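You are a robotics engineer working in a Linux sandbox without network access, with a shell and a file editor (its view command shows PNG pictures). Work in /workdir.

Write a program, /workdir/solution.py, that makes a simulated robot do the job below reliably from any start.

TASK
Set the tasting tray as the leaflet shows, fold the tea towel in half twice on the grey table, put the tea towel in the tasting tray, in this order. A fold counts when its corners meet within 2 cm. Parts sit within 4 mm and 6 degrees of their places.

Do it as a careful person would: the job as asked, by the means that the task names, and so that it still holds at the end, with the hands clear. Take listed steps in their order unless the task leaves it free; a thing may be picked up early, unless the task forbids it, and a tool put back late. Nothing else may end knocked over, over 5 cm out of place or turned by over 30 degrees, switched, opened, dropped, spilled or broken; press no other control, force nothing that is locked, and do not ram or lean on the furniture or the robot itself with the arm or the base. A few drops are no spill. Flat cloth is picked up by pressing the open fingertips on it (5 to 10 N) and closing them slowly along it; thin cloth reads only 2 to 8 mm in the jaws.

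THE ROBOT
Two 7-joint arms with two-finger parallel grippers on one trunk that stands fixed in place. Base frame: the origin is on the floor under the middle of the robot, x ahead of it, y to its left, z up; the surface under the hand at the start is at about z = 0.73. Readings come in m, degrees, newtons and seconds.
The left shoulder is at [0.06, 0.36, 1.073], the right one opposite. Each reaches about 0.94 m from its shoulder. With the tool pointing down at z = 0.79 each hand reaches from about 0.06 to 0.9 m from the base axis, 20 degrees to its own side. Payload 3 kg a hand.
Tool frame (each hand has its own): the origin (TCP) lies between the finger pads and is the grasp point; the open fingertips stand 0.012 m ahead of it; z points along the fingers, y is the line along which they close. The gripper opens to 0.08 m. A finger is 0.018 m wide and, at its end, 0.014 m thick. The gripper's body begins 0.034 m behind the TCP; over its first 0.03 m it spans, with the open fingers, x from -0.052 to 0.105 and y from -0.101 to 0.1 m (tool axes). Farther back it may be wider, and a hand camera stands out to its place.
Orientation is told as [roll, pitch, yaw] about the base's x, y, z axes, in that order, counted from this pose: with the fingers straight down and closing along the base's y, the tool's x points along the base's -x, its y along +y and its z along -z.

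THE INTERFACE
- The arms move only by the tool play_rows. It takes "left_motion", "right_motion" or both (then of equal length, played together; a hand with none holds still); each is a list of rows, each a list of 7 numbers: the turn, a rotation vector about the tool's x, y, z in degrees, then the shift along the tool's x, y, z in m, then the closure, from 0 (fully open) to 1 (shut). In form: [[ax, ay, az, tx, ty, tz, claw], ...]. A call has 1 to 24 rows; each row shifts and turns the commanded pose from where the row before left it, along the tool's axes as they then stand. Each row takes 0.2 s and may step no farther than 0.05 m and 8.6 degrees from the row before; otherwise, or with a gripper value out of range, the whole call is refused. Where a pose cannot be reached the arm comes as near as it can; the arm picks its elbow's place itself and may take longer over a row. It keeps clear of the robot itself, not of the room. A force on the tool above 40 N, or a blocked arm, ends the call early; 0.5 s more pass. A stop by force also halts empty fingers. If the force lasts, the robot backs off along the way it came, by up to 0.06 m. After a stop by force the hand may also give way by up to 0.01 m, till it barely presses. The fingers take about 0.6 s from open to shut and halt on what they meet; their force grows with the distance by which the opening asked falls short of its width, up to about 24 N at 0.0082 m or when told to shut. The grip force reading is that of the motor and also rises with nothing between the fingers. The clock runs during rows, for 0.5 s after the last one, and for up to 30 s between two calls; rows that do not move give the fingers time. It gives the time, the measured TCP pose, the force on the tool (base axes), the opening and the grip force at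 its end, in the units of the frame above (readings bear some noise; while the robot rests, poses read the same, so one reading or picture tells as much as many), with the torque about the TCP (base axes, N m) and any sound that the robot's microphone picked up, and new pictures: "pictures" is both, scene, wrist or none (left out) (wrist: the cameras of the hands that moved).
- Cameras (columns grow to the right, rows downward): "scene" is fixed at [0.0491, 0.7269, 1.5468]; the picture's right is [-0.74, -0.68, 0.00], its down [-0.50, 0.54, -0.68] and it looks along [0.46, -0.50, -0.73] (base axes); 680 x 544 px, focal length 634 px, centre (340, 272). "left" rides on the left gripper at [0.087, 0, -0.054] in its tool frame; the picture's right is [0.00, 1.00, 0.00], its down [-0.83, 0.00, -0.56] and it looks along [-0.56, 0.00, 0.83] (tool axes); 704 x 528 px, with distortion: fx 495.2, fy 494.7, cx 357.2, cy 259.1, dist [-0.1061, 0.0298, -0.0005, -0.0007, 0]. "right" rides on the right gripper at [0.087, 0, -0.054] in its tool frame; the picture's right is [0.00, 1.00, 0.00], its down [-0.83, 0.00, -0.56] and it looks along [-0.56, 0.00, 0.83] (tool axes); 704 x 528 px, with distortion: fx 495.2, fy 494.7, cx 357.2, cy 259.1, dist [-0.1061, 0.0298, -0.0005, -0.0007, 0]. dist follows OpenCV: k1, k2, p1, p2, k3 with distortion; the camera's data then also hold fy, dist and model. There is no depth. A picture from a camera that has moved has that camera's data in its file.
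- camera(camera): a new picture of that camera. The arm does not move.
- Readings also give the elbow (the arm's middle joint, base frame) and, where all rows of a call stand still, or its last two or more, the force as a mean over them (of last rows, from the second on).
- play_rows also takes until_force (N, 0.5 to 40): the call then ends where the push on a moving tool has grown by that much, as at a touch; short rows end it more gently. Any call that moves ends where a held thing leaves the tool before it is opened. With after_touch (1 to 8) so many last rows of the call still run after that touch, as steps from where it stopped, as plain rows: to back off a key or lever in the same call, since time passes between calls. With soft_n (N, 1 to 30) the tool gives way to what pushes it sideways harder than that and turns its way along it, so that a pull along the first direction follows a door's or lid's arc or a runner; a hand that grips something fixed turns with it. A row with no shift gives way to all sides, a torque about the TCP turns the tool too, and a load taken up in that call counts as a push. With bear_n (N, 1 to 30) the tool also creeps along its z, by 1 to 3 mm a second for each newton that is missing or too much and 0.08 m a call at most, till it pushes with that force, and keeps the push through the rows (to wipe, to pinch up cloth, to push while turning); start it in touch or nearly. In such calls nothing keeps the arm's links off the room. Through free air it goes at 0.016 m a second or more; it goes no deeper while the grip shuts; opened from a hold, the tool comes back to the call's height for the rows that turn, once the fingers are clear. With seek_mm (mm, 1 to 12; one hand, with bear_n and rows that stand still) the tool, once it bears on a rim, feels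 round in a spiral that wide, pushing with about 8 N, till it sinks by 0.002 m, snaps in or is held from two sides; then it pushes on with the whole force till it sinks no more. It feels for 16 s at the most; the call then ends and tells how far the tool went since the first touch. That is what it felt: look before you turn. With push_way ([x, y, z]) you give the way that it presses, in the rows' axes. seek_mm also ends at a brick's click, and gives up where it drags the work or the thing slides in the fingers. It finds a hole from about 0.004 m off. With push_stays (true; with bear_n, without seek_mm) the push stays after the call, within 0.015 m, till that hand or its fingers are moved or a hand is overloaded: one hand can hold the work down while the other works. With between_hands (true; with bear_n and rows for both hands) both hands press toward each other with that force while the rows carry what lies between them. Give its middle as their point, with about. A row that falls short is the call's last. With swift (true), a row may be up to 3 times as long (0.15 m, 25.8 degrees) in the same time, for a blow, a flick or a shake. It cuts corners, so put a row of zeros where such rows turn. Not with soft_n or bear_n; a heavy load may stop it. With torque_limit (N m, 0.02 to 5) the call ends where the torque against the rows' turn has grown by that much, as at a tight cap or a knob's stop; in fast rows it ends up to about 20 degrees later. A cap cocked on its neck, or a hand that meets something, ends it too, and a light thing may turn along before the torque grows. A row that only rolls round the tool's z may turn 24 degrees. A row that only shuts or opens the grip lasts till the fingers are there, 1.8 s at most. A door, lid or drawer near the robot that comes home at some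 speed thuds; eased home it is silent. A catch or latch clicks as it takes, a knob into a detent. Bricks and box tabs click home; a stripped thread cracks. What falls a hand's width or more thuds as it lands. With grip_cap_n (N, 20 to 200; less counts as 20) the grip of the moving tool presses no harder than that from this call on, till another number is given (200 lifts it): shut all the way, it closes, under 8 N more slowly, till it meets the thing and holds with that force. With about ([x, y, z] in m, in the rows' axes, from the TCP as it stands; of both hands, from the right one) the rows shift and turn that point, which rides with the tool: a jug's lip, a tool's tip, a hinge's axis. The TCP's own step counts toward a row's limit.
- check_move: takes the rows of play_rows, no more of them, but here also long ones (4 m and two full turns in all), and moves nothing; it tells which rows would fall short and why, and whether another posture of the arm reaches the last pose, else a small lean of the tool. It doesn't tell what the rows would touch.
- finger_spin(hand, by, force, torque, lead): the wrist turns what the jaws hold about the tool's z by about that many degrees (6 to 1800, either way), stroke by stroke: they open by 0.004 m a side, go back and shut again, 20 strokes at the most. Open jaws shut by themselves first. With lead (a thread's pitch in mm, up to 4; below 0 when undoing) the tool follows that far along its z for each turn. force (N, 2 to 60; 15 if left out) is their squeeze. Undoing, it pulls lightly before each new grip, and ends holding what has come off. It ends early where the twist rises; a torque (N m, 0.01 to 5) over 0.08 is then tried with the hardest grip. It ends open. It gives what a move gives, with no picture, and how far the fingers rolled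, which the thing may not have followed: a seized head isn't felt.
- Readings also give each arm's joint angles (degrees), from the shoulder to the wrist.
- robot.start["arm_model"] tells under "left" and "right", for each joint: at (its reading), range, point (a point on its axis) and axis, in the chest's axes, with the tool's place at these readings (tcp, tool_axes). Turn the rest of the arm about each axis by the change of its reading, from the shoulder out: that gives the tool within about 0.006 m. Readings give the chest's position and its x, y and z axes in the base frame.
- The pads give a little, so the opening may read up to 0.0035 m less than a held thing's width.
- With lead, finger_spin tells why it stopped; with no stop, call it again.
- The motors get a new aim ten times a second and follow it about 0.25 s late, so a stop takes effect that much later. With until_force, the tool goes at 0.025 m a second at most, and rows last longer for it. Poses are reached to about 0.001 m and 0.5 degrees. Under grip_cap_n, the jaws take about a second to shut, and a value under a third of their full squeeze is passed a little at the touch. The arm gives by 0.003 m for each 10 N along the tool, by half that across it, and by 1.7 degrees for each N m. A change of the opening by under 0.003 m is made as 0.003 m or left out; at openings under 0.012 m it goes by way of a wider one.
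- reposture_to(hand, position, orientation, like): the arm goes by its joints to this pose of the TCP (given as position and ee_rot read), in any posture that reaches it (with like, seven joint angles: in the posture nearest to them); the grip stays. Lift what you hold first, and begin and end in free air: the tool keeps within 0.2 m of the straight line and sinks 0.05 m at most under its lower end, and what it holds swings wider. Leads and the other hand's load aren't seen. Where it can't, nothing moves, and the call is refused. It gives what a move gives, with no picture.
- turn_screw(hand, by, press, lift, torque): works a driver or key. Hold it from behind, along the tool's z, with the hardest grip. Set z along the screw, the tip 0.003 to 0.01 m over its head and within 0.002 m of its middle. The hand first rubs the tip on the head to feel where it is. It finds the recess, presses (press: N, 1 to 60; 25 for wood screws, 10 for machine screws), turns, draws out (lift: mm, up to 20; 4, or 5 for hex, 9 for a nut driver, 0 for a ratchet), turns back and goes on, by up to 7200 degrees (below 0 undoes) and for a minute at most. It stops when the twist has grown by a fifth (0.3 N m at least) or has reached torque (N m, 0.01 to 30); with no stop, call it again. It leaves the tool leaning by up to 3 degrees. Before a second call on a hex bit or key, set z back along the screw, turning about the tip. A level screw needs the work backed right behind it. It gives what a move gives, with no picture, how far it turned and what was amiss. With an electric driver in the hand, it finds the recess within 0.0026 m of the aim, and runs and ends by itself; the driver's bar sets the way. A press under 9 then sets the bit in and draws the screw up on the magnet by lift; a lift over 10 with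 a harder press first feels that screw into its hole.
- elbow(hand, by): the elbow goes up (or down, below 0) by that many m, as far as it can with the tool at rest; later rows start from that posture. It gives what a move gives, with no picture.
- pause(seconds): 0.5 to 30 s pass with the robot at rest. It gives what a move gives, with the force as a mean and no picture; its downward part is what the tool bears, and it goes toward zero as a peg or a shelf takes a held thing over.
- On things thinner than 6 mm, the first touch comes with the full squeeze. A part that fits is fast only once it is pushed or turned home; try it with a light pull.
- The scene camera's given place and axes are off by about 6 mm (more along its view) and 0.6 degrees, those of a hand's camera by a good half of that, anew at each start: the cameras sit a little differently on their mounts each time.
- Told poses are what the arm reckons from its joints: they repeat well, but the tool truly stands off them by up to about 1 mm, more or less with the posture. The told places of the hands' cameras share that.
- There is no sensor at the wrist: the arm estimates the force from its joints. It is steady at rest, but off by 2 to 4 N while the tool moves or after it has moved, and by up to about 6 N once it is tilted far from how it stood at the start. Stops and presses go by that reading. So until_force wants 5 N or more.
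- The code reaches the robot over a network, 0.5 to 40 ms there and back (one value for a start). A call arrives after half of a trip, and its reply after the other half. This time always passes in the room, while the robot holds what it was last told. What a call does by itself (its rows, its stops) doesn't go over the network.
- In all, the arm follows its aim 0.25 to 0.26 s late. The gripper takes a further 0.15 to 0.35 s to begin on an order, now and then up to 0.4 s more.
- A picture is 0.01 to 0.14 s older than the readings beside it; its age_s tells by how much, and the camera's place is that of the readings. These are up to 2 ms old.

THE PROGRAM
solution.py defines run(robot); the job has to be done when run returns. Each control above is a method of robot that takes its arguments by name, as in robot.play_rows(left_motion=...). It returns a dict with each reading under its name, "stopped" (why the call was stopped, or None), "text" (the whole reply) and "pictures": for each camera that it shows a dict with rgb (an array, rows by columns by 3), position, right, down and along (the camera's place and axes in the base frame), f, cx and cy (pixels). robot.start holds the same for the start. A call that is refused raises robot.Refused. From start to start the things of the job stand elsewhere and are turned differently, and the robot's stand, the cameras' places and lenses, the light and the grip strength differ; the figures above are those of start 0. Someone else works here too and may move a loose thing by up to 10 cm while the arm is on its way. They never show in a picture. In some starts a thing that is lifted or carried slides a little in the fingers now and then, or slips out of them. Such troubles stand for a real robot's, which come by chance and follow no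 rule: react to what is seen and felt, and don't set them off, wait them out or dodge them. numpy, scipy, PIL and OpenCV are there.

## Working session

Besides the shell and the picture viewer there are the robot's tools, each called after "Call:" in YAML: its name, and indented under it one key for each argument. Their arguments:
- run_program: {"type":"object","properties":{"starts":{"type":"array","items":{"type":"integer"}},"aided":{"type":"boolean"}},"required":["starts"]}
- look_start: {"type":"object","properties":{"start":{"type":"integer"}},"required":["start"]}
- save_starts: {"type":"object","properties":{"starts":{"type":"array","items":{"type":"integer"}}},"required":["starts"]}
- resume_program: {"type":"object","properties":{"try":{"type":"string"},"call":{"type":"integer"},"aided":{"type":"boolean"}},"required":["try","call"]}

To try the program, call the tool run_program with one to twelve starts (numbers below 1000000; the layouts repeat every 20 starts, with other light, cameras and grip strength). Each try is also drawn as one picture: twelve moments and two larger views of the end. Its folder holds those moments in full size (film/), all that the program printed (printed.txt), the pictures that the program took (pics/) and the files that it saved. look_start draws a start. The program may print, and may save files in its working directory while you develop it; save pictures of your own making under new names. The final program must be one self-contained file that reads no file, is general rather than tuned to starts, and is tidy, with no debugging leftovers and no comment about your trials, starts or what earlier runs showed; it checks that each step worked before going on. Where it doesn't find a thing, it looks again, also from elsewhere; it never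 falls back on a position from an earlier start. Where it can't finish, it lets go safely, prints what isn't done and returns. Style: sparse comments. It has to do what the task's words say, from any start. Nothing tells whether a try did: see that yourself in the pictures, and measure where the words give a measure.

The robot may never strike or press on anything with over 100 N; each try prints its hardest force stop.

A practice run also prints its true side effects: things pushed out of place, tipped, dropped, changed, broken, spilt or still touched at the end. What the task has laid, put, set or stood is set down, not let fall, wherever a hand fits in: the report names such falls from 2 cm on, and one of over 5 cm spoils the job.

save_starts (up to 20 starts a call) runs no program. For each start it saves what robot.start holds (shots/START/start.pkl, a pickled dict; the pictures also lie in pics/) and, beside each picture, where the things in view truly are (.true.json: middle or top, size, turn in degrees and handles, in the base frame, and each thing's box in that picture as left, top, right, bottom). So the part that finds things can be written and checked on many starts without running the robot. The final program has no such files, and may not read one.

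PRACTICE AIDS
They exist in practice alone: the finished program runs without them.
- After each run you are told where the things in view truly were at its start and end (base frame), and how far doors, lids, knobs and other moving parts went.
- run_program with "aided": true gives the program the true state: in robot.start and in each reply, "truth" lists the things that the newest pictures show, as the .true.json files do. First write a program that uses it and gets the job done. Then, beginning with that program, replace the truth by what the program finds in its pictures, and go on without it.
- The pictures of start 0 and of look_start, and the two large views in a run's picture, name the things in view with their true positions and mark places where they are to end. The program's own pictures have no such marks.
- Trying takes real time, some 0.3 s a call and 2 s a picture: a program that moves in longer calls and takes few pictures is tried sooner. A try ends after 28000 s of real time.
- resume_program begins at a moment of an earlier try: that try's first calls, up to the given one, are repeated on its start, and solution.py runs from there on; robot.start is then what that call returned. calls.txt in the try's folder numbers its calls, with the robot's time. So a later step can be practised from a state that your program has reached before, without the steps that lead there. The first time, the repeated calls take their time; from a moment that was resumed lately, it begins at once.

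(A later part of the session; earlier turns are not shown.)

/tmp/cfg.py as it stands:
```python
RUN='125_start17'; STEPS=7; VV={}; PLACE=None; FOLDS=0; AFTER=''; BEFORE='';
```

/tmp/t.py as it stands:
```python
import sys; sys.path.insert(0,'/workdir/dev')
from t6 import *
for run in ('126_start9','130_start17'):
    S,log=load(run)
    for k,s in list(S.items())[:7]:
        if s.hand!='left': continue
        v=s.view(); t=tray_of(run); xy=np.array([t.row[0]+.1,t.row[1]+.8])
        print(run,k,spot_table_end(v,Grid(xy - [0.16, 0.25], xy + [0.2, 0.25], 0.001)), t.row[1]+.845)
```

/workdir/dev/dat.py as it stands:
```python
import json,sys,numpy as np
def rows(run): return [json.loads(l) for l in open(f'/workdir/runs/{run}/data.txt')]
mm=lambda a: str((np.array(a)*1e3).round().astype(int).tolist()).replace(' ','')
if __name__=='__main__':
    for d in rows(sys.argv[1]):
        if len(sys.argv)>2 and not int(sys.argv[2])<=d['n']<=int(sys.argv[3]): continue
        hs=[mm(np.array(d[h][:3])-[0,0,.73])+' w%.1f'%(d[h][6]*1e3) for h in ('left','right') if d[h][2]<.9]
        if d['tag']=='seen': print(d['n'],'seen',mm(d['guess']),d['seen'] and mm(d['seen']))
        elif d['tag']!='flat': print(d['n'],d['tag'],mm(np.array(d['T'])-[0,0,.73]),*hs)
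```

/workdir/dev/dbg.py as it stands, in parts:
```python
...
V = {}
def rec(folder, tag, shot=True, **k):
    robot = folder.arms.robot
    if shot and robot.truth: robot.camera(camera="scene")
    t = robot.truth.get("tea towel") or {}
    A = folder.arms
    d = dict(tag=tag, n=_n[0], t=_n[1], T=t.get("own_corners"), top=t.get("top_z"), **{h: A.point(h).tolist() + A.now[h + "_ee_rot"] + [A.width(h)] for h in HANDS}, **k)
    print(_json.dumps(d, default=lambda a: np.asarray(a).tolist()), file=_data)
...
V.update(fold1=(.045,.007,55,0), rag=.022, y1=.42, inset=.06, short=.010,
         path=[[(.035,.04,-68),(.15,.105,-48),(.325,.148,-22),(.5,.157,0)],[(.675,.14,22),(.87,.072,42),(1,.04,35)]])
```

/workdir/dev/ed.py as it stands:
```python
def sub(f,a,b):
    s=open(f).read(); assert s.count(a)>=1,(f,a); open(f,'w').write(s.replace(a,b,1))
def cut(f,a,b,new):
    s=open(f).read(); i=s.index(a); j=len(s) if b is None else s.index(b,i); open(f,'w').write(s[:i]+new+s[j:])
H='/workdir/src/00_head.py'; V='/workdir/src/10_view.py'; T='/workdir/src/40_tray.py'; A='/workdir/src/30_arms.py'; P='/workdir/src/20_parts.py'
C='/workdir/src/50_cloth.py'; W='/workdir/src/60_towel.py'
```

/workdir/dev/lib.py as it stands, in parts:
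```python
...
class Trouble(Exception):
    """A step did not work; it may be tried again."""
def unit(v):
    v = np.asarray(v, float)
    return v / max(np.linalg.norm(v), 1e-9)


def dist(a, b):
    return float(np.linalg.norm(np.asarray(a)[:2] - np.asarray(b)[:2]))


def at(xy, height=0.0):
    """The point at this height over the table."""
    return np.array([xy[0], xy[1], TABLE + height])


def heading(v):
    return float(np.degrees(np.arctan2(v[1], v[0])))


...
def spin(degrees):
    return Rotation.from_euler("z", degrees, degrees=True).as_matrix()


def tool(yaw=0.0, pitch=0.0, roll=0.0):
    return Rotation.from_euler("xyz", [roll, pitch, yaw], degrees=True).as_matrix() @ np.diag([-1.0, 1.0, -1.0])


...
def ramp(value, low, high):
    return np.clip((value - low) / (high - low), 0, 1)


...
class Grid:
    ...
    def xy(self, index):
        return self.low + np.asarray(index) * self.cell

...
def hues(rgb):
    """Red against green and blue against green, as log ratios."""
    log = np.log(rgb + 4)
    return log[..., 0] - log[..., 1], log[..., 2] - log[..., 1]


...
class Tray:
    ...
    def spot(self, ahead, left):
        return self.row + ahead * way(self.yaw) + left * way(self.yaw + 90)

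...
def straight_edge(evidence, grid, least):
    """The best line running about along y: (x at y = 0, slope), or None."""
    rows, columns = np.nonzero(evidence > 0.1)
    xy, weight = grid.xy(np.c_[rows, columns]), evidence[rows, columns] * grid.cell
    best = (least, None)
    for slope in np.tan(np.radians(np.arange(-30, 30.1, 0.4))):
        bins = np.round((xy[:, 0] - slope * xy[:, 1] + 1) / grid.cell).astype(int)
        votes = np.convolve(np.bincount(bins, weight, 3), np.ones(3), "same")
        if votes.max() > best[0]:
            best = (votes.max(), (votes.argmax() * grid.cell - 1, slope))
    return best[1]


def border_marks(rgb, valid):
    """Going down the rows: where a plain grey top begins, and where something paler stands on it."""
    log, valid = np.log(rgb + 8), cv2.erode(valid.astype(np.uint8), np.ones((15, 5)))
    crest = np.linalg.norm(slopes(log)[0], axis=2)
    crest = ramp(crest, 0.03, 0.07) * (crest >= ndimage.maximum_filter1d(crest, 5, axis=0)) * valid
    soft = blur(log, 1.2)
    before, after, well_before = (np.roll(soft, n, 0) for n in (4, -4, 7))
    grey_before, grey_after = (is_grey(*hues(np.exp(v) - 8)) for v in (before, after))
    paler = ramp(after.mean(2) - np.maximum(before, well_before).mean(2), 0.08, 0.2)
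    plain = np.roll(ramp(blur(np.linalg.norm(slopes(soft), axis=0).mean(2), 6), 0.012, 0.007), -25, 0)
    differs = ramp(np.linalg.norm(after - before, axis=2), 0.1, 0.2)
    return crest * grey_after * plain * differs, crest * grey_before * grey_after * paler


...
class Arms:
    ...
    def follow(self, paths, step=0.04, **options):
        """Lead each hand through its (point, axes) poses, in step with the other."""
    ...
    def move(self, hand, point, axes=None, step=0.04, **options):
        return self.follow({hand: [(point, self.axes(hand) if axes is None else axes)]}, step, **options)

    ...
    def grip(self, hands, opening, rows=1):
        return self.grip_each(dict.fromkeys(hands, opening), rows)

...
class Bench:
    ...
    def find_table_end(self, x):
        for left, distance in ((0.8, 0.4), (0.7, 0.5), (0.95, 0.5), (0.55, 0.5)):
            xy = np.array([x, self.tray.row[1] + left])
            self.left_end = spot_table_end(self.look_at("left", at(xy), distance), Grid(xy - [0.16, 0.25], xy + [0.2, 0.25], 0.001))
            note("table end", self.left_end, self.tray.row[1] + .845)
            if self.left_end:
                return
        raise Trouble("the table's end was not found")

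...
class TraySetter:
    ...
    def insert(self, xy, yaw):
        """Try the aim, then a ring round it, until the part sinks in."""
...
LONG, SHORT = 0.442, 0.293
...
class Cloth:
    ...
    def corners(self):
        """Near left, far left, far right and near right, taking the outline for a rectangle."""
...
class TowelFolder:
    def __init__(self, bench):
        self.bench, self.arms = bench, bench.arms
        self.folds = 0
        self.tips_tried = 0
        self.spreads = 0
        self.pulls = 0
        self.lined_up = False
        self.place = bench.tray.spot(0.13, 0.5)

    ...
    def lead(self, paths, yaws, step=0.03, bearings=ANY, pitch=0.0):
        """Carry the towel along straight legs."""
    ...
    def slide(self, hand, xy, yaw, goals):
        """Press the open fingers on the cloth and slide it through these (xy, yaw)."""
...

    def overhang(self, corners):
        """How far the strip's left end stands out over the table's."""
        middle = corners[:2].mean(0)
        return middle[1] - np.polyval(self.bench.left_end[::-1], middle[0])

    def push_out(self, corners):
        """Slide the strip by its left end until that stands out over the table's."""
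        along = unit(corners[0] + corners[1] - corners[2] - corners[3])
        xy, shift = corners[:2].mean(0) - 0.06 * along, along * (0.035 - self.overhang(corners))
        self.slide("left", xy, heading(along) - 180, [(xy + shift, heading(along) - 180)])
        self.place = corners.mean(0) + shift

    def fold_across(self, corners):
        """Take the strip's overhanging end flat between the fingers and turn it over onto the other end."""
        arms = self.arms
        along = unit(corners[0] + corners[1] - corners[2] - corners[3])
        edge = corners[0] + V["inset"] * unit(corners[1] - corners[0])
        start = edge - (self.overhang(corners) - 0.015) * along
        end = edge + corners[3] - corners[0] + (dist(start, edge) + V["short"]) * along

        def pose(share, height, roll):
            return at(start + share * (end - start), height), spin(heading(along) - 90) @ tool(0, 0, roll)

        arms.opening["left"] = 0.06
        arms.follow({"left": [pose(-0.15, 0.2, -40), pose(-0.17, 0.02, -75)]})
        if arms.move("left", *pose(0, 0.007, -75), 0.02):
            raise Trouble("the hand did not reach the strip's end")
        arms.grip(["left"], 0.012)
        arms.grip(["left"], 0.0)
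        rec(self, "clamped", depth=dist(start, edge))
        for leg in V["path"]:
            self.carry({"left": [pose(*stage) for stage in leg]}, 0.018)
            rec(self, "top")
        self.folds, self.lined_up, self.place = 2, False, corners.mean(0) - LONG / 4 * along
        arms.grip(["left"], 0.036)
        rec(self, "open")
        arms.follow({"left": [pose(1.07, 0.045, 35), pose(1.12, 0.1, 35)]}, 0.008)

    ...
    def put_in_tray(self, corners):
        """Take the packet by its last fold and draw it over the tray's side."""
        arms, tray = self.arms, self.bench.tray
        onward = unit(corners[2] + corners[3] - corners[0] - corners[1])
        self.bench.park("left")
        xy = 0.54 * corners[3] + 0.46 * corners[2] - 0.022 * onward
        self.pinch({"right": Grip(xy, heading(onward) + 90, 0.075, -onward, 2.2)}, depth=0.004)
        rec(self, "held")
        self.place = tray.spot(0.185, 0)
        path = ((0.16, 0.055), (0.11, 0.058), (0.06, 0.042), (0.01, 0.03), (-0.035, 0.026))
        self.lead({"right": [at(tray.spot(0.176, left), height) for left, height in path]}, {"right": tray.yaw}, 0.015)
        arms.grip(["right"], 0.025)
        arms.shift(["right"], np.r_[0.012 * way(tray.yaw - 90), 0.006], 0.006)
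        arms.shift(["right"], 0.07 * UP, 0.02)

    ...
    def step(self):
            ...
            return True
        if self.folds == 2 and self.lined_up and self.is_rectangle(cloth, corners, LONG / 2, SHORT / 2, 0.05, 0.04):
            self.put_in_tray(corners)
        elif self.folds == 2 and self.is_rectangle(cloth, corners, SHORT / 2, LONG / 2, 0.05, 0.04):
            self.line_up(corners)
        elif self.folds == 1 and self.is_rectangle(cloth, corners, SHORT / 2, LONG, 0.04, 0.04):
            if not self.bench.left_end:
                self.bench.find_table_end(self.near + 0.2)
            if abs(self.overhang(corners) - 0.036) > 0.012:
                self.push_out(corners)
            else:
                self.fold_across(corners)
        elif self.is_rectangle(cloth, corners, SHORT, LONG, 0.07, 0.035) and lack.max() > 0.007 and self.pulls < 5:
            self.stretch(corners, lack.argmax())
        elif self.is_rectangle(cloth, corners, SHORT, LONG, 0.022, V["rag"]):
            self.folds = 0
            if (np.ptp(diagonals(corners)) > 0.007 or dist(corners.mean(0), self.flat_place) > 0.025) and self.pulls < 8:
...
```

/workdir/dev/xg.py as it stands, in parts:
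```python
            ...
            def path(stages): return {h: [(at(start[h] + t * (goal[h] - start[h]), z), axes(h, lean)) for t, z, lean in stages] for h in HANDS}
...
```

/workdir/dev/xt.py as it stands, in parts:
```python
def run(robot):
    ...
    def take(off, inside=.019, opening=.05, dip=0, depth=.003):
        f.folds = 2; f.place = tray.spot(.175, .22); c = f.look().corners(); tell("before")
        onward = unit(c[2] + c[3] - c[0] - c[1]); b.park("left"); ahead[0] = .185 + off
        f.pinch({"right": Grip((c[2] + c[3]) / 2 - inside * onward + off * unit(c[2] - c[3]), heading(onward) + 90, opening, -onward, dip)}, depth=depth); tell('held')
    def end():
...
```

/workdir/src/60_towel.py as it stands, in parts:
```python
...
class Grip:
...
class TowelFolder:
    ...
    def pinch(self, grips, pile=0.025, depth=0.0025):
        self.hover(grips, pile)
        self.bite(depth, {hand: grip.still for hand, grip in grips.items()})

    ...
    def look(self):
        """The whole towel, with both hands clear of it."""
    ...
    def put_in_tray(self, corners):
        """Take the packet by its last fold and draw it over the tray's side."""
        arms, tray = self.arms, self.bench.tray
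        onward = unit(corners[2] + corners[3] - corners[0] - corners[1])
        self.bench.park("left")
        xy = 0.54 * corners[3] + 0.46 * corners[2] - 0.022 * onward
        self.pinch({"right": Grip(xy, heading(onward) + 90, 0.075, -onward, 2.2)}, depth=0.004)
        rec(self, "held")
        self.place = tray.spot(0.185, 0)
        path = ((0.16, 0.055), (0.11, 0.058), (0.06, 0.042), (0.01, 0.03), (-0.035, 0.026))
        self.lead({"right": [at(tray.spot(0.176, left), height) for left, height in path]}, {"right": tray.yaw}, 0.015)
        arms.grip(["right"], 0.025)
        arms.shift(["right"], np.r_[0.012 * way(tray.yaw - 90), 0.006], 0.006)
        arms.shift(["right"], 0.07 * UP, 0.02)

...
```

```bash
cd /workdir; cat > /tmp/e.py <<'E'
import sys; sys.path.insert(0,'dev')
from ed import *
sub(P,"slope * xy[:, 1] + 1) / grid.cell","slope * xy[:, 1] + 2) / grid.cell")
sub(P,"votes.argmax() * grid.cell - 1, slope","votes.argmax() * grid.cell - 2, slope")
sub(P,"    differs = ramp(np.linalg.norm(after - before, axis=2), 0.1, 0.2)\n","    differs = ramp(np.linalg.norm(after - before, axis=2), 0.1, 0.2) * ramp(hues(np.exp(before) - 8)[0], -0.4, -0.25)\n")
sub(W,'''        middle = corners[:2].mean(0)
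        return middle[1] - np.polyval(self.bench.left_end[::-1], middle[0])''','''        left, right = corners[:2].mean(0), corners[2:].mean(0)
        drooping = max(0.0, LONG - 0.004 - dist(left, right))
        return left[1] + drooping - np.polyval(self.bench.left_end[::-1], left[0])''')
sub(W,"along * (0.035 - self.overhang(corners))","along * (V['over'] - self.overhang(corners))")
sub(W,"abs(self.overhang(corners) - 0.036) > 0.012","abs(self.overhang(corners) - V['over']) > 0.005")
sub(W,"(self.overhang(corners) - 0.015) * along","(self.overhang(corners) - 0.014) * along")
sub(A,"self.tray.row[1] + .845","self.tray.row[1] + .855")
sub('dev/dbg.py',"y1=.42,","y1=.42, over=.024,")
E
python3 /tmp/e.py; ./rs 125_start17 7; python3 /tmp/t.py
```

```text
126_start9 4 None 0.5298024378283526
126_start9 13 None 0.5298024378283526
126_start9 16 None 0.5298024378283526
126_start9 19 None 0.5298024378283526
126_start9 23 (np.float64(0.5349999999999999), np.float64(0.006981430430498314)) 0.5298024378283526
126_start9 26 (np.float64(0.54), np.float64(-0.006981430430494594)) 0.5298024378283526
126_start9 31 (np.float64(0.54), np.float64(1.86019653227127e-15)) 0.5298024378283526
130_start17 4 (np.float64(0.3819999999999999), np.float64(1.86019653227127e-15)) 0.37992843167615786
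130_start17 27 (np.float64(0.381), np.float64(1.86019653227127e-15)) 0.37992843167615786
130_start17 29 (np.float64(0.385), np.float64(1.86019653227127e-15)) 0.37992843167615786
130_start17 37 None 0.37992843167615786
130_start17 45 None 0.37992843167615786
130_start17 62 (np.float64(0.3819999999999999), np.float64(1.86019653227127e-15)) 0.37992843167615786
```

Call:
resume_program:
  try: "125_start17"
  call: 344
  aided: true

```text
start 17: the program ran to its end; ended at 618 s after 83 calls; force stops 2, the hardest at 47 N; side effects: none; picture: runs/131_start17/film.png
truly, at the start (base frame, m): tasting cup middle [0.728, -0.27, 0.763], turned 113.0 degrees; infuser basket middle [0.469, -0.266, 0.757], turned -10.0 degrees; cup lid middle [0.725, -0.087, 0.743], turned -25.0 degrees; sand timer middle [0.573, -0.185, 0.772], turned -70.0 degrees; leaf caddy middle [0.747, -0.176, 0.753], turned 86.0 degrees; caddy lid middle [0.641, -0.157, 0.742], turned 106.0 degrees; tea towel middle [0.658, 0.12, 0.751], its own corners [[0.522, 0.078, 0.731], [0.619, 0.044, 0.731], [0.758, 0.236, 0.731], [0.691, 0.115, 0.773]], 19% lying open; grey table top [0.73, -0.135, 0.73], turned -90.0 degrees; tasting tray top [0.693, -0.465, 0.736], turned -90.0 degrees; tasting tray middle [0.645, -0.465, 0.744], turned -90.0 degrees
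truly, at the end (base frame, m): tasting cup middle [0.508, -0.399, 0.769], turned 113.0 degrees; infuser basket middle [0.508, -0.398, 0.787], turned -10.0 degrees; cup lid middle [0.508, -0.398, 0.821], turned 6.0 degrees; sand timer middle [0.508, -0.472, 0.778], turned -150.0 degrees; leaf caddy middle [0.509, -0.537, 0.759], turned 37.0 degrees; caddy lid middle [0.51, -0.537, 0.787], turned 174.0 degrees; tea towel middle [0.546, 0.204, 0.731], its own corners [[0.477, 0.4, 0.702], [0.481, 0.404, 0.705], [0.481, -0.014, 0.734], [0.477, -0.012, 0.731]], 48% lying open; grey table top [0.73, -0.135, 0.73], turned -90.0 degrees; tasting tray top [0.693, -0.465, 0.736], turned -90.0 degrees; tasting tray middle [0.645, -0.465, 0.744], turned -90.0 degrees
```

```bash
cd /workdir; cut -c1-220 runs/131_start17/log.txt; python3 dev/dat.py 131_start17
```

```text
   3  494 #4 LOOK 0 area 0.1300 True [294. 448. 295. 440.] [530. 535.] rag 6 T[[735,279,1],[446,277,1],[445,-166,1],[738,-163,3]] o1.00 S531/531
  11  507 #11    press [(14.0, 8), (14.1, 10)]
  17  512 #14   pinched [0.0022, 0.0022]
  46  533 #27 LOOK 1 area 0.0650 True [144. 447. 145. 445.] [467. 471.] rag 7 T[[476,282,1],[482,280,3],[480,-163,4],[477,-161,1]] o0.51 S445/445
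  48  536 #29 table end (0.391, 1.86019653227127e-15) 0.3898814014670443
  53  542 #33    press [(14.8, 2)]
  57  545 #34    slid [ 1.2 -0.9  6.2]
  61  550 #37 LOOK 1 area 0.0635 True [143. 440. 146. 435.] [459. 462.] rag 7 T[[479,410,-14],[484,409,-9],[481,-31,4],[477,-29,1]] o0.50 S441/441
  66  557 #41    press [(14.8, 2)]
  67  558 #42    slid [ 0.5 -0.4  2.2]
  71  562 #45 LOOK 1 area 0.0615 True [142. 422. 146. 424.] [448. 446.] rag 8 T[[478,403,-27],[484,411,-19],[481,-22,4],[477,-20,1]] o0.50 S434/433
  78  570 #51 TROUBLE the towel was not carried through (stopped in row 3 (left hand): the force on the tool passed its limit at 47 N (the readings are from after the stop); the commanded pose is now the measured one)
  89  581 #58 LOOK 1 area 0.0594 True [145. 405. 145. 407.] [433. 428.] rag 5 T[[477,397,-38],[481,400,-34],[481,-14,4],[477,-12,1]] o0.48 S416/414
  94  588 #62    press [(14.7, 3)]
  95  588 #63    slid [0.5 2.5 3.4]
  99  593 #66 LOOK 1 area 0.0598 True [146. 407. 145. 407.] [433. 432.] rag 7 T[[477,400,-33],[481,403,-29],[481,-14,4],[477,-12,1]] o0.48 S418/417
 104  600 #70    press [(14.6, 3)]
 105  601 #71    slid [0.8 1.7 1.9]
 110  605 #74 LOOK 1 area 0.0600 True [147. 409. 145. 411.] [437. 434.] rag 6 T[[477,400,-29],[481,405,-25],[481,-14,4],[477,-12,1]] o0.48 S420/419
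 115  612 #78    press [(14.9, 3)]
 116  613 #79    slid [1.1 3.9 3.8]
4 look [[735,279,1],[446,277,1],[445,-166,1],[738,-163,3]]
15 held [[719,280,1],[466,277,1],[464,-168,1],[720,-165,3]] [590,272,30] w2.2 [591,-159,30] w2.2
17 hung [[603,278,49],[591,274,50],[580,-166,46],[592,-165,46]]
21 laid [[476,282,1],[482,280,3],[480,-163,4],[477,-161,1]] [609,276,40] w2.2 [608,-156,40] w2.2
27 look [[476,282,1],[482,280,3],[480,-163,4],[477,-161,1]]
37 look [[479,410,-14],[484,409,-9],[481,-31,4],[477,-29,1]]
45 look [[478,403,-27],[484,411,-19],[481,-22,4],[477,-20,1]]
50 clamped [[478,395,-36],[483,399,-33],[481,-14,4],[477,-13,1]] [540,396,-9] w28.8
58 look [[477,397,-38],[481,400,-34],[481,-14,4],[477,-12,1]]
66 look [[477,400,-33],[481,403,-29],[481,-14,4],[477,-12,1]]
74 look [[477,400,-29],[481,405,-25],[481,-14,4],[477,-12,1]]
83 look [[477,400,-28],[481,404,-25],[481,-14,4],[477,-12,1]]
```

```bash
cd /workdir; cat > /tmp/e.py <<'E'
import sys; sys.path.insert(0,'dev')
from ed import *
cut(W,'    def overhang(self, corners):','        rec(self, "clamped"','''    def beyond_end(self, xy):
        return xy[1] - np.polyval(self.bench.left_end[::-1], xy[0])

    def overhang(self, corners):
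        """How far the strip stands out over the table's end; it droops there, so go by its other end."""
        left, right = corners[:2].mean(0), corners[2:].mean(0)
        if self.beyond_end(left) < -0.01:
            self.length = dist(left, right)
        return self.beyond_end(right + self.length * unit(left - right))

    def push_out(self, corners):
        """Slide the strip by its leading end until it stands out a little over the table's end."""
        along = unit(corners[0] + corners[1] - corners[2] - corners[3])
        xy, shift = corners[:2].mean(0) - 0.06 * along, V["over"] - self.overhang(corners)
        if shift < 0:
            xy, shift = corners[2:].mean(0) + 0.06 * along, shift - 0.05
        self.slide("left", xy, heading(along) - 180, [(xy + shift * along, heading(along) - 180)])
        self.place = corners.mean(0) + shift * along

    def fold_across(self, corners):
        """Take the strip's overhanging end flat between the fingers and turn it over onto the other end."""
        arms = self.arms
        along = unit(corners[0] + corners[1] - corners[2] - corners[3])
        inward = V["inset"] * unit(corners[1] + corners[2] - corners[0] - corners[3])
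        start = corners[0] + inward + (0.0145 - self.beyond_end(corners[0] + inward)) * along
        depth = self.overhang(corners) - 0.0145
        end = corners[3] + inward + (depth + V["short"]) * along

        def pose(share, height, roll):
            return at(start + share * (end - start), height), spin(heading(along) - 90) @ tool(0, 0, roll)

        arms.opening["left"] = 0.07
        arms.follow({"left": [pose(-0.15, 0.2, -40), pose(-0.17, 0.005, -80)]})
        if arms.move("left", *pose(0.008, 0.005, -80), 0.02):
            raise Trouble("the hand did not reach the strip's end")
        arms.opening["left"] = 0.02
        arms.move("left", *pose(0, 0.005, -80))
        arms.grip(["left"], 0.0)
''')
sub(W,'depth=dist(start, edge)','depth=depth')
sub(W,"        self.pulls = 0\n","        self.pulls = 0\n        self.length = LONG\n")
sub('dev/dbg.py',"over=.024,","over=.021,")
sub('dev/dbg.py',"(.035,.04,-68)","(.035,.04,-70)")
E
python3 /tmp/e.py; ./rs 125_start17 7
```

```text
(no output)
```

Call:
resume_program:
  try: "125_start17"
  call: 344
  aided: true

```text
start 17: the program ran to its end; ended at 630 s after 77 calls; force stops 0; side effects: none; picture: runs/132_start17/film.png
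truly, at the start (base frame, m): tasting cup middle [0.728, -0.27, 0.763], turned 113.0 degrees; infuser basket middle [0.469, -0.266, 0.757], turned -10.0 degrees; cup lid middle [0.725, -0.087, 0.743], turned -25.0 degrees; sand timer middle [0.573, -0.185, 0.772], turned -70.0 degrees; leaf caddy middle [0.747, -0.176, 0.753], turned 86.0 degrees; caddy lid middle [0.641, -0.157, 0.742], turned 106.0 degrees; tea towel middle [0.658, 0.12, 0.751], its own corners [[0.522, 0.078, 0.731], [0.619, 0.044, 0.731], [0.758, 0.236, 0.731], [0.691, 0.115, 0.773]], 19% lying open; grey table top [0.73, -0.135, 0.73], turned -90.0 degrees; tasting tray top [0.693, -0.465, 0.736], turned -90.0 degrees; tasting tray middle [0.645, -0.465, 0.744], turned -90.0 degrees
truly, at the end (base frame, m): tasting cup middle [0.508, -0.399, 0.769], turned 113.0 degrees; infuser basket middle [0.508, -0.398, 0.787], turned -10.0 degrees; cup lid middle [0.508, -0.398, 0.821], turned 6.0 degrees; sand timer middle [0.508, -0.472, 0.778], turned -150.0 degrees; leaf caddy middle [0.509, -0.537, 0.759], turned 37.0 degrees; caddy lid middle [0.51, -0.537, 0.787], turned 174.0 degrees; tea towel middle [0.685, -0.46, 0.742], its own corners [[0.581, -0.392, 0.744], [0.582, -0.395, 0.743], [0.579, -0.396, 0.739], [0.587, -0.378, 0.737]], 25% lying open; grey table top [0.73, -0.135, 0.73], turned -90.0 degrees; tasting tray top [0.693, -0.465, 0.736], turned -90.0 degrees; tasting tray middle [0.645, -0.465, 0.744], turned -90.0 degrees; tasting tray leaflet middle [0.897, -0.125, 0.863], turned -91.0 degrees
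```

```bash
cd /workdir; cut -c1-220 runs/132_start17/log.txt; python3 dev/dat.py 132_start17
```

```text
   3  494 #4 LOOK 0 area 0.1301 True [294. 448. 296. 440.] [531. 536.] rag 6 T[[735,279,1],[446,277,1],[445,-166,1],[738,-163,3]] o1.00 S531/531
  12  507 #11    press [(14.0, 8), (14.1, 12)]
  23  516 #14   pinched [0.0025, 0.0022]
  54  538 #27 LOOK 1 area 0.0649 True [144. 446. 145. 445.] [466. 471.] rag 9 T[[475,282,1],[482,279,3],[482,-164,5],[478,-162,1]] o0.51 S446/446
  57  542 #29 table end (0.3899999999999999, 1.86019653227127e-15) 0.3898814014670443
  62  549 #33    press [(14.7, 2)]
  66  552 #34    slid [ 1.1 -0.9  4.5]
  70  556 #37 LOOK 1 area 0.0642 True [142. 446. 145. 439.] [462. 468.] rag 7 T[[474,409,-6],[480,406,-3],[482,-36,5],[477,-34,1]] o0.51 S445/445
 100  578 #51 LOOK 2 area 0.0337 True [154. 225. 153. 225.] [276. 269.] rag 7 T[[474,-35,7],[478,-32,6],[481,-36,4],[477,-34,1]] o0.26 S8/7
 107  588 #56    press [(16.4, 4)]
 119  595 #58    slid [-2.6  2.   3.4]
 126  603 #62 LOOK 2 area 0.0352 True [231. 158. 228. 153.] [275. 279.] rag 12 T[[575,-151,8],[578,-154,6],[573,-159,4],[575,-154,1]] o0.26 S9/8
 132  614 #67    press [(14.0, 7)]
 144  620 #70   pinched [0.004]
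 162  630 #77 LOOK 2 area 0.0330 True [230. 159. 212. 153.] [265. 275.] rag 11 T[[581,-392,14],[582,-395,13],[579,-396,9],[587,-378,7]] o0.25 S20/20
4 look [[735,279,1],[446,277,1],[445,-166,1],[738,-163,3]]
15 held [[719,280,1],[466,277,1],[464,-167,1],[720,-164,3]] [590,271,30] w2.5 [591,-160,30] w2.2
17 hung [[603,278,48],[589,275,51],[579,-166,47],[591,-165,46]]
21 laid [[475,282,1],[481,279,3],[482,-164,5],[478,-162,1]] [608,276,40] w2.5 [609,-156,40] w2.2
27 look [[475,282,1],[482,279,3],[482,-164,5],[478,-162,1]]
37 look [[474,409,-6],[480,406,-3],[482,-36,5],[477,-34,1]]
42 clamped [[475,411,-1],[481,407,1],[482,-36,5],[477,-34,1]] [538,404,5] w2.9
44 top [[503,232,158],[480,194,157],[482,-36,5],[477,-34,1]] [539,194,157] w2.9
46 top [[474,-24,43],[478,-27,34],[482,-36,5],[477,-34,1]] [536,-20,40] w2.9
48 open [[475,-35,8],[479,-32,7],[482,-36,5],[477,-34,1]] [536,-20,40] w35.6
51 look [[474,-35,7],[478,-32,6],[481,-36,4],[477,-34,1]]
62 look [[575,-151,8],[578,-154,6],[573,-159,4],[575,-154,1]]
71 held [[574,-142,9],[575,-146,8],[570,-152,4],[572,-147,1]] [681,-242,31] w4.0
77 look [[581,-392,14],[582,-395,13],[579,-396,9],[587,-378,7]]
```

```bash
cd /workdir; ./sh 132_start17 8
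```

```text
['432_scene', '434_scene', '436_scene', '438_scene', '441_left', '452_left', '462_scene', '468_right']
```

View /workdir/view/a.png

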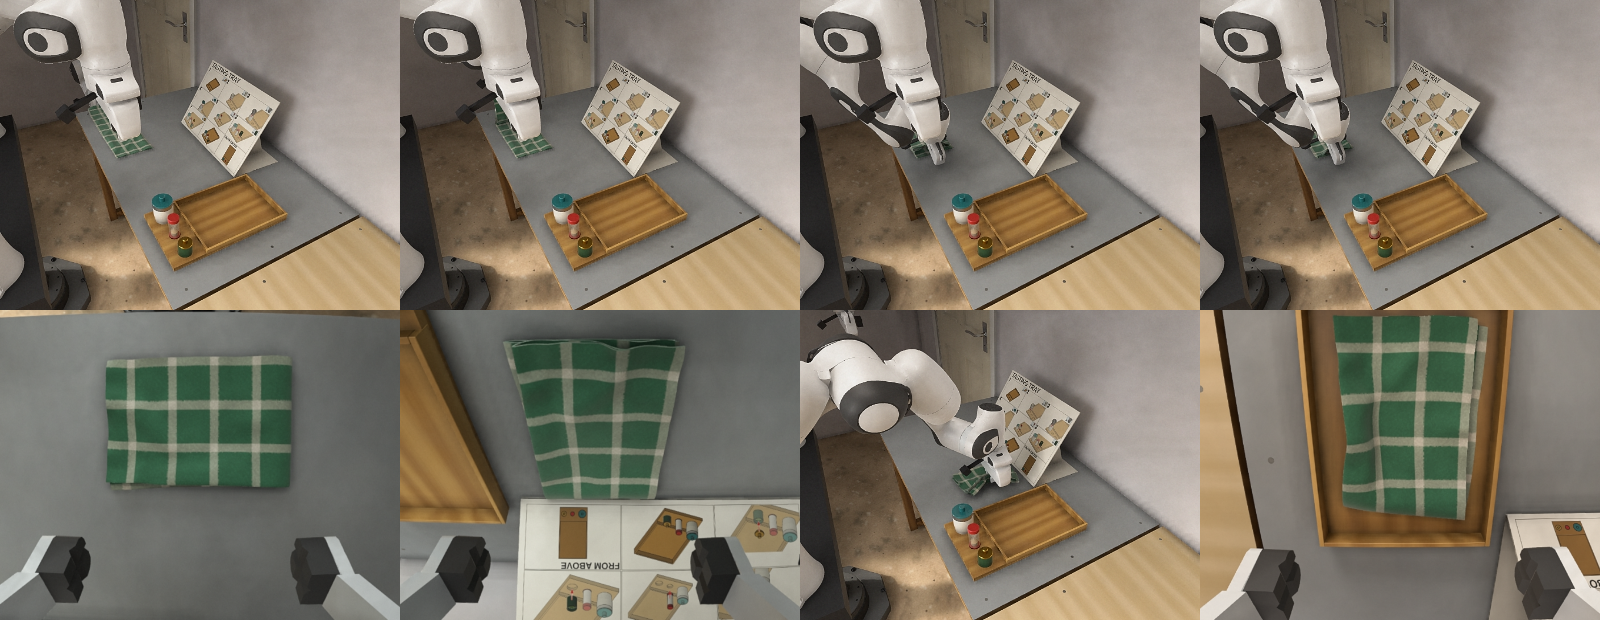

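```bash
cd /workdir; cp -r src bak/src_132
cat > /tmp/e.py <<'E'
import sys; sys.path.insert(0,'dev')
from ed import *
sub(W,'''        xy = 0.54 * corners[3] + 0.46 * corners[2] - 0.022 * onward
        self.pinch({"right": Grip(xy, heading(onward) + 90, 0.075, -onward, 2.2)}, depth=0.004)
        rec(self, "held")''','''        opening, inside, dip, depth, share = V["put"]
        xy = corners[3] + share * (corners[2] - corners[3]) + (opening / 2 - inside) * onward
        self.pinch({"right": Grip(xy, heading(onward) + 90, opening, -onward, dip)}, depth=depth)
        rec(self, "held"); V.get("pic") and arms.look("right")''')
sub(W,"tray.spot(0.176, left)","tray.spot(0.185 + (share - 0.5) * LONG / 2, left)")
sub('dev/dbg.py',"over=.021,","over=.021, put=(.075,.0595,2.2,.004,.46),")
E
python3 /tmp/e.py; grep -n "def hover" -A9 src/60_towel.py | head -3; grep -n "" runs/132_start17/trace.txt | sed -n 63,72p | cut -c1-200
```

```text
161:    def hover(self, grips, pile=0.025):
162-        """Bring the fingers just over the cloth; pile is how high it may lie there."""
163-        for hand, grip in grips.items():
63:#63 607.4 play_rows L[18 [ 116.4  674.6 -192.3] c0.00] p[0.4206 0.4504 1.0978] r[-0.3 -0.1  0. ] f[ 0.3  0.2 -0.2] w0.0796 g0 {} 
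64:#64 609.8 play_rows R[9 [-258.8  136.6  298.2] c0.06] p[ 0.6786 -0.2791  0.8048] r[ 2.   0.4 -0.3] f[-1.1  0.5 -0.1] w0.0749 g0 {} 
65:#65 610.7 play_rows R[2 [-1.2 -1.3 34.8] c0.06] p[ 0.6803 -0.2793  0.7701] r[ 2.5 -0.1 -0.3] f[-0.2  1.7 -0.2] w0.0749 g0 {} 
66:#66 613.0 play_rows R[10 [ 0.1 -1.6 36.1] c0.06] p[ 0.6807 -0.2791  0.7444] r[ 2.5 -0.1 -0.3] f[-0.1  0.4 -0.1] w0.0749 g0 {'until_force': 8} stopped in row 9 (right hand): the force on the tool ch
67:#67 613.8 play_rows R[1 [ 0.  -0.2  4. ] c0.06] p[ 0.6806 -0.2792  0.744 ] r[ 2.2 -0.2 -0.3] f[-1.4  2.5  6.9] w0.0749 g0 {} 
68:#68 618.3 play_rows R[20 [ 0.  37.4  0. ] c1.00] p[ 0.6823 -0.2439  0.7455] r[ 2.  -0.4 -0.7] f[ 0.9 -3.3  5.8] w0.0040 g37 {} 
69:#69 619.0 play_rows R[1 [0. 0. 0.] c1.00] p[ 0.6823 -0.2436  0.7454] r[ 2.  -0.5 -0.7] f[ 0.6 -3.3  6.8] w0.0040 g37 {} 
70:#70 620.5 play_rows R[5 [ -0.2   0.7 -20. ] c1.00] p[ 0.6806 -0.2417  0.7614] r[ 2.  -0.4 -0.6] f[ 0.5 -0.6 -0.5] w0.0040 g37 {} 
71:#71 620.5 camera {'camera': 'scene'} 
72:#72 625.3 play_rows R[21 [  -4.9 -257.9    4.1] c1.00] p[ 0.6856 -0.5009  0.755 ] r[ 0.4 -0.1 -0.1] f[-1.1  1.   0. ] w0.0040 g37 {} 
```

```bash
cd /workdir; cat > pt <<'E'
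#!/bin/bash
# pt RUN "VV dict": put_in_tray trial from a packet beside the tray
cd /workdir; ./rs $1 1 "FOLDS=2; BEFORE='f.lined_up=True; f.place=b.tray.spot(.175,.24)'; VV=dict(pic=1, $2)"
E
chmod +x pt; ./pt 125_start17 "put=(.05,.04,3.2,.004,.46)"
```

```text
(no output)
```

Call:
resume_program:
  try: "132_start17"
  call: 406
  aided: true

```text
start 17: the program ran to its end; ended at 631 s after 21 calls; force stops 0; side effects: none; picture: runs/133_start17/film.png
truly, at the start (base frame, m): tasting cup middle [0.728, -0.27, 0.763], turned 113.0 degrees; infuser basket middle [0.469, -0.266, 0.757], turned -10.0 degrees; cup lid middle [0.725, -0.087, 0.743], turned -25.0 degrees; sand timer middle [0.573, -0.185, 0.772], turned -70.0 degrees; leaf caddy middle [0.747, -0.176, 0.753], turned 86.0 degrees; caddy lid middle [0.641, -0.157, 0.742], turned 106.0 degrees; tea towel middle [0.658, 0.12, 0.751], its own corners [[0.522, 0.078, 0.731], [0.619, 0.044, 0.731], [0.758, 0.236, 0.731], [0.691, 0.115, 0.773]], 19% lying open; grey table top [0.73, -0.135, 0.73], turned -90.0 degrees; tasting tray top [0.693, -0.465, 0.736], turned -90.0 degrees; tasting tray middle [0.645, -0.465, 0.744], turned -90.0 degrees
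truly, at the end (base frame, m): tasting cup middle [0.508, -0.399, 0.769], turned 113.0 degrees; infuser basket middle [0.508, -0.398, 0.787], turned -10.0 degrees; cup lid middle [0.508, -0.398, 0.821], turned 6.0 degrees; sand timer middle [0.508, -0.472, 0.778], turned -150.0 degrees; leaf caddy middle [0.509, -0.537, 0.759], turned 37.0 degrees; caddy lid middle [0.51, -0.537, 0.787], turned 174.0 degrees; tea towel middle [0.688, -0.443, 0.743], its own corners [[0.583, -0.38, 0.745], [0.585, -0.382, 0.743], [0.583, -0.38, 0.74], [0.591, -0.363, 0.762]], 25% lying open; grey table top [0.73, -0.135, 0.73], turned -90.0 degrees; tasting tray top [0.693, -0.465, 0.736], turned -90.0 degrees; tasting tray middle [0.645, -0.465, 0.744], turned -90.0 degrees; tasting tray leaflet middle [0.897, -0.125, 0.863], turned -91.0 degrees
```

```bash
cd /workdir; cut -c1-220 runs/133_start17/log.txt; python3 dev/dat.py 133_start17; ./sh 133_start17 4
```

```text
 111  604 #4 LOOK 2 area 0.0351 True [230. 157. 229. 150.] [275. 278.] rag 10 T[[575,-151,8],[578,-154,6],[573,-159,4],[575,-154,1]] o0.26 S9/8
 118  615 #9    press [(14.1, 8)]
 129  620 #12   pinched [0.0032]
4 look [[575,-151,8],[578,-154,6],[573,-159,4],[575,-154,1]]
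13 held [[579,-143,9],[580,-148,8],[574,-153,4],[576,-149,1]] [679,-260,31] w3.2
21 look [[583,-380,15],[585,-382,13],[583,-380,10],[591,-363,32]]
['469_scene', '470_right', '476_right', '477_scene']
```

View /workdir/view/a.png

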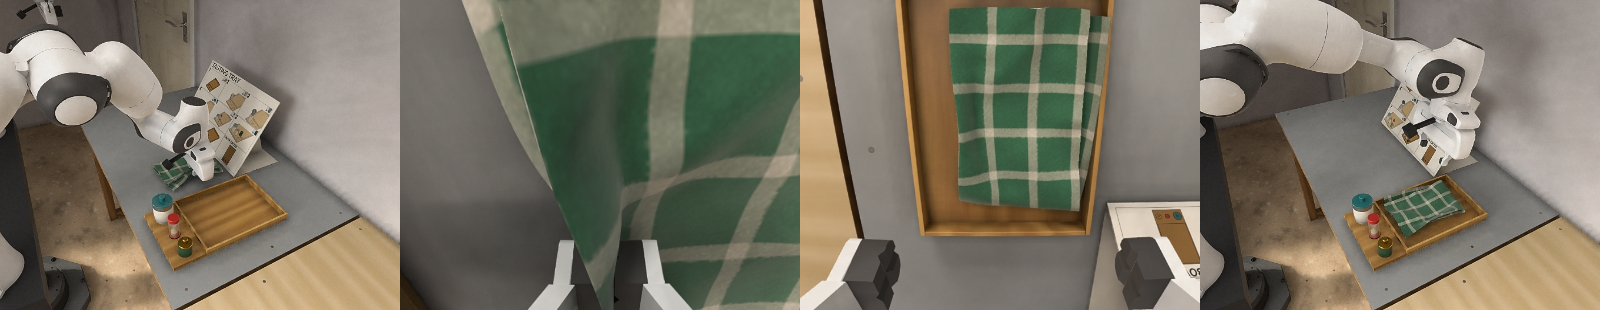

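```bash
cd /workdir; cat > /tmp/e.py <<'E'
import sys; sys.path.insert(0,'dev')
from ed import *
cut(W,'        path = ((0.16, 0.055)','        arms.grip(["right"], 0.025)','''        for left, height in V["over_wall"]:
            self.lead({"right": [at(tray.spot(0.185 + (share - 0.5) * LONG / 2, left), height)]}, {"right": tray.yaw}, 0.015)
            V.get("pic") and rec(self, "way")
''')
sub('dev/dbg.py',"over=.021,","over=.021, over_wall=((0.16, 0.055), (0.11, 0.058), (0.06, 0.042), (0.01, 0.03), (-0.035, 0.026)),")
E
python3 /tmp/e.py; ./pt 125_start17 "put=(.04,.028,5,.005,.46), over_wall=((0.17, 0.08), (0.11, 0.09), (0.06, 0.07), (0.0, 0.04), (-0.055, 0.026))"
```

```text
(no output)
```

Call:
resume_program:
  try: "132_start17"
  call: 406
  aided: true

```text
start 17: the program ran to its end; ended at 634 s after 32 calls; force stops 0; side effects: none; picture: runs/134_start17/film.png
truly, at the start (base frame, m): tasting cup middle [0.728, -0.27, 0.763], turned 113.0 degrees; infuser basket middle [0.469, -0.266, 0.757], turned -10.0 degrees; cup lid middle [0.725, -0.087, 0.743], turned -25.0 degrees; sand timer middle [0.573, -0.185, 0.772], turned -70.0 degrees; leaf caddy middle [0.747, -0.176, 0.753], turned 86.0 degrees; caddy lid middle [0.641, -0.157, 0.742], turned 106.0 degrees; tea towel middle [0.658, 0.12, 0.751], its own corners [[0.522, 0.078, 0.731], [0.619, 0.044, 0.731], [0.758, 0.236, 0.731], [0.691, 0.115, 0.773]], 19% lying open; grey table top [0.73, -0.135, 0.73], turned -90.0 degrees; tasting tray top [0.693, -0.465, 0.736], turned -90.0 degrees; tasting tray middle [0.645, -0.465, 0.744], turned -90.0 degrees
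truly, at the end (base frame, m): tasting cup middle [0.508, -0.399, 0.769], turned 113.0 degrees; infuser basket middle [0.508, -0.398, 0.787], turned -10.0 degrees; cup lid middle [0.508, -0.398, 0.821], turned 6.0 degrees; sand timer middle [0.508, -0.472, 0.778], turned -150.0 degrees; leaf caddy middle [0.509, -0.537, 0.759], turned 37.0 degrees; caddy lid middle [0.51, -0.537, 0.787], turned 174.0 degrees; tea towel middle [0.657, -0.393, 0.747], its own corners [[0.595, -0.401, 0.74], [0.597, -0.401, 0.738], [0.602, -0.206, 0.736], [0.611, -0.203, 0.746]], 26% lying open; grey table top [0.73, -0.135, 0.73], turned -90.0 degrees; tasting tray top [0.693, -0.465, 0.736], turned -90.0 degrees
```

```bash
cd /workdir; cut -c1-220 runs/134_start17/log.txt; python3 dev/dat.py 134_start17; ./sh 134_start17 9
```

```text
   3  604 #4 LOOK 2 area 0.0351 True [231. 158. 227. 152.] [275. 279.] rag 11 T[[575,-151,8],[578,-154,6],[573,-159,4],[575,-154,1]] o0.26 S9/8
  10  614 #9    press [(14.8, 10)]
  18  619 #12   pinched [0.0022]
4 look [[575,-151,8],[578,-154,6],[573,-159,4],[575,-154,1]]
13 held [[575,-147,8],[577,-150,7],[572,-155,4],[574,-150,1]] [680,-272,32] w2.2
16 way [[576,-196,11],[578,-198,8],[577,-154,4],[580,-150,1]] [686,-295,80] w2.2
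18 way [[579,-256,7],[581,-259,5],[593,-155,4],[596,-151,1]] [685,-355,91] w2.2
20 way [[592,-277,7],[593,-280,6],[594,-155,4],[597,-151,1]] [686,-406,70] w2.2
22 way [[585,-332,17],[587,-338,8],[607,-168,4],[611,-165,1]] [685,-464,41] w2.2
24 way [[593,-378,10],[594,-379,8],[601,-207,6],[610,-204,17]] [685,-521,26] w2.2
32 look [[595,-401,10],[597,-401,8],[602,-206,6],[611,-203,16]]
['470_right', '472_scene', '474_scene', '476_scene', '478_scene', '480_scene', '485_right', '487_right', '488_scene']
```

View /workdir/view/a.png

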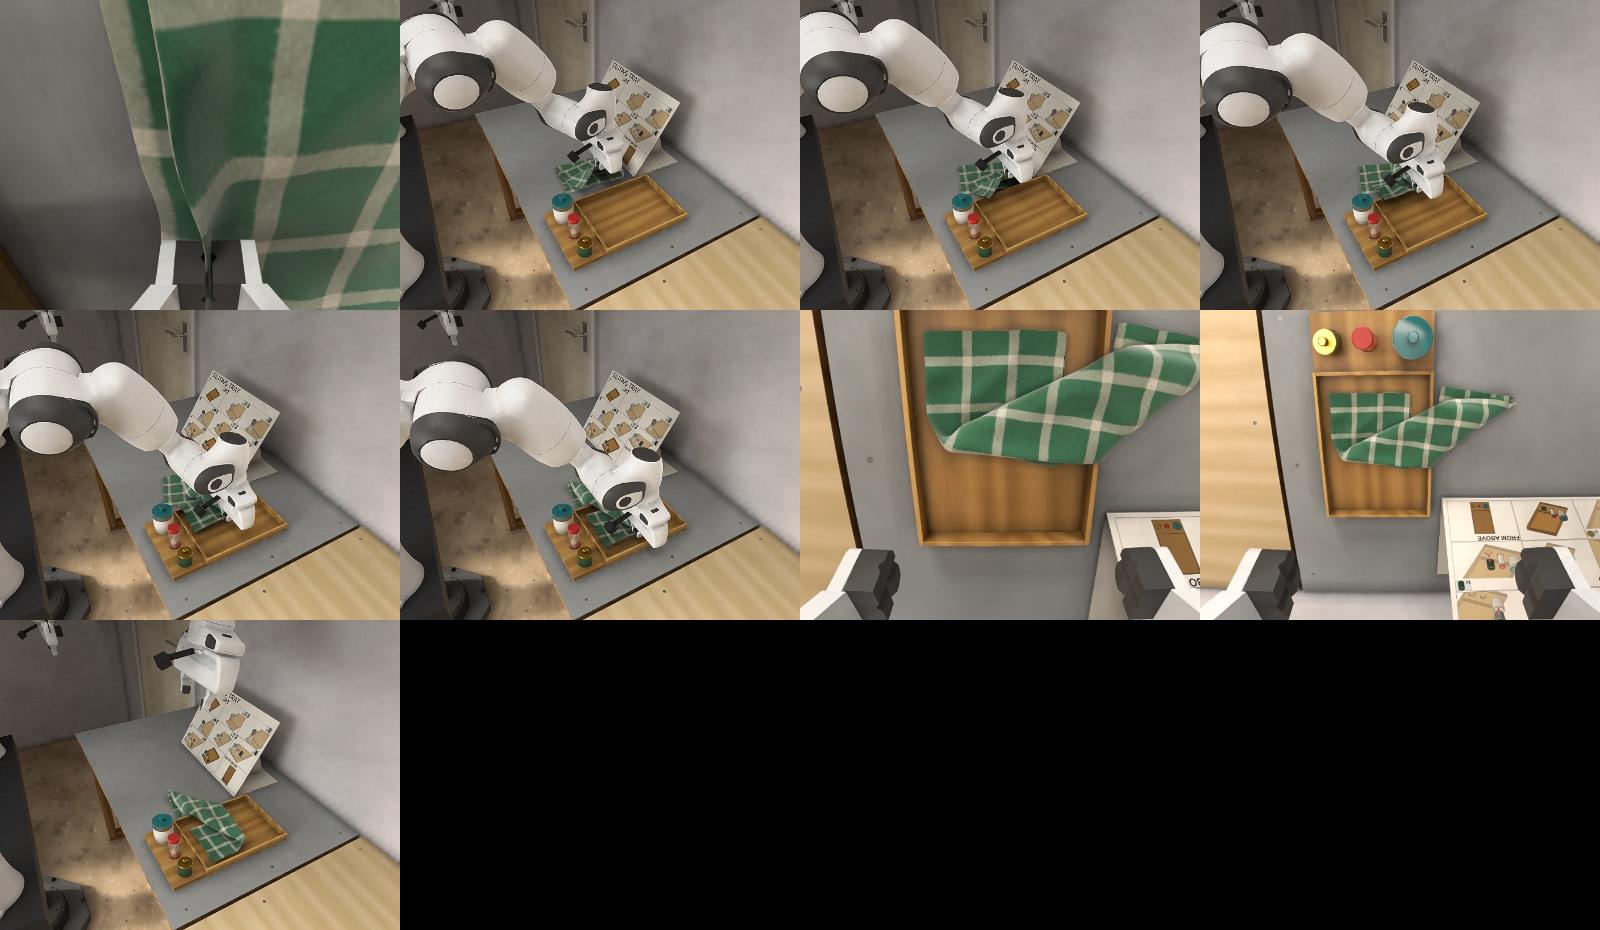

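```bash
cd /workdir; for k in 3 5 14 16 17; do echo == $k; grep -E "LOOK 2|pinched|CYCLE" runs/125_start$k/log.txt | grep -B4 -m1 -E "CYCLE" | cut -c1-200; done; ./sh 132_start17 1 "462_scene" >/dev/null; python3 - <<'E'
import cv2
im=cv2.imread('/workdir/runs/134_start17/pics/485_right.png'); a=cv2.imread('/workdir/runs/133_start17/pics/470_right.png'); b=cv2.imread('/workdir/runs/134_start17/pics/470_right.png')
import numpy as np
cv2.imwrite('/workdir/view/a.png',np.hstack([a,b]))
E
```

```text
== 3
 752  593 #378 LOOK 2 area 0.0342 True [151. 228. 153. 232.] [274. 277.] rag 11 T[[437,-72,3],[453,-81,9],[434,-74,6],[438,-68,4]] o0.27 S20/20
 785  618 #388 LOOK 2 area 0.0343 True [233. 150. 225. 153.] [279. 269.] rag 10 T[[530,-22,3],[521,-39,9],[528,-20,6],[534,-23,4]] o0.26 S21/21
 805  636 #396   pinched [0.0059]
 824  645 #403 LOOK 2 area 0.0333 True [229. 146. 224. 156.] [275. 269.] rag 12 T[[537,-243,10],[527,-265,14],[532,-246,13],[538,-249,11]] o0.25 S24/24
 824  645 #403 CYCLE 1
== 5
 774  644 #419 LOOK 2 area 0.0318 True [134. 223. 149. 226.] [275. 255.] rag 10 T[[476,-50,1],[473,-39,1],[487,-54,1],[489,-51,8]] o0.25 S21/21
 804  670 #429 LOOK 2 area 0.0323 True [238. 140. 220. 150.] [261. 280.] rag 13 T[[576,-16,1],[587,-13,1],[572,-27,1],[575,-29,8]] o0.26 S21/21
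 828  690 #437   pinched [0.0046]
 855  701 #446 LOOK 2 area 0.0304 True [228. 132. 208. 158.] [260. 263.] rag 14 T[[571,-254,8],[582,-249,8],[574,-258,7],[574,-266,13]] o0.24 S19/19
 855  701 #446 CYCLE 1
== 14
1110  895 #527   pinched [0.0]
1118  908 #534 LOOK 2 area 0.0358 True [248. 136. 234. 169.] [283. 287.] rag 20 T[[523,-188,1],[528,-190,19],[533,-167,5],[524,-187,6]] o0.25 S27/24
1145  925 #542   pinched [0.0115]
1175  937 #551 LOOK 2 area 0.0267 True [204. 129. 229. 129.] [260. 243.] rag 13 T[[526,-391,1],[538,-402,20],[540,-376,5],[527,-390,6]] o0.21 S30/26
1175  937 #551 CYCLE 1
== 16
1183  871 #530 LOOK 2 area 0.0344 True [148. 223. 160. 221.] [275. 265.] rag 8 T[[516,-27,13],[532,-28,4],[532,-29,1],[537,-8,22]] o0.26 S30/28
1205  897 #540 LOOK 2 area 0.0346 True [234. 147. 232. 161.] [280. 279.] rag 18 T[[619,-68,13],[619,-84,4],[618,-84,1],[640,-88,22]] o0.27 S31/29
1222  916 #548   pinched [0.0134]
1250  931 #557 LOOK 2 area 0.0303 True [200. 143. 236. 146.] [266. 257.] rag 18 T[[642,-282,25],[638,-282,11],[639,-279,9],[657,-304,28]] o0.23 S36/31
1250  931 #557 CYCLE 1
== 17
 753  587 #390 LOOK 2 area 0.0333 True [147. 221. 148. 228.] [275. 263.] rag 7 T[[486,-50,8],[491,-44,2],[480,-47,3],[480,-54,4]] o0.26 S15/15
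 783  619 #402 LOOK 2 area 0.0350 True [226. 151. 238. 151.] [280. 273.] rag 12 T[[573,-179,8],[579,-183,2],[576,-172,3],[569,-173,4]] o0.27 S14/14
 805  637 #410   pinched [0.0079]
 828  649 #419 LOOK 2 area 0.0299 True [218. 141. 225. 140.] [258. 266.] rag 14 T[[587,-400,15],[593,-388,7],[592,-386,9],[588,-387,10]] o0.24 S16/15
 828  649 #419 CYCLE 1
```

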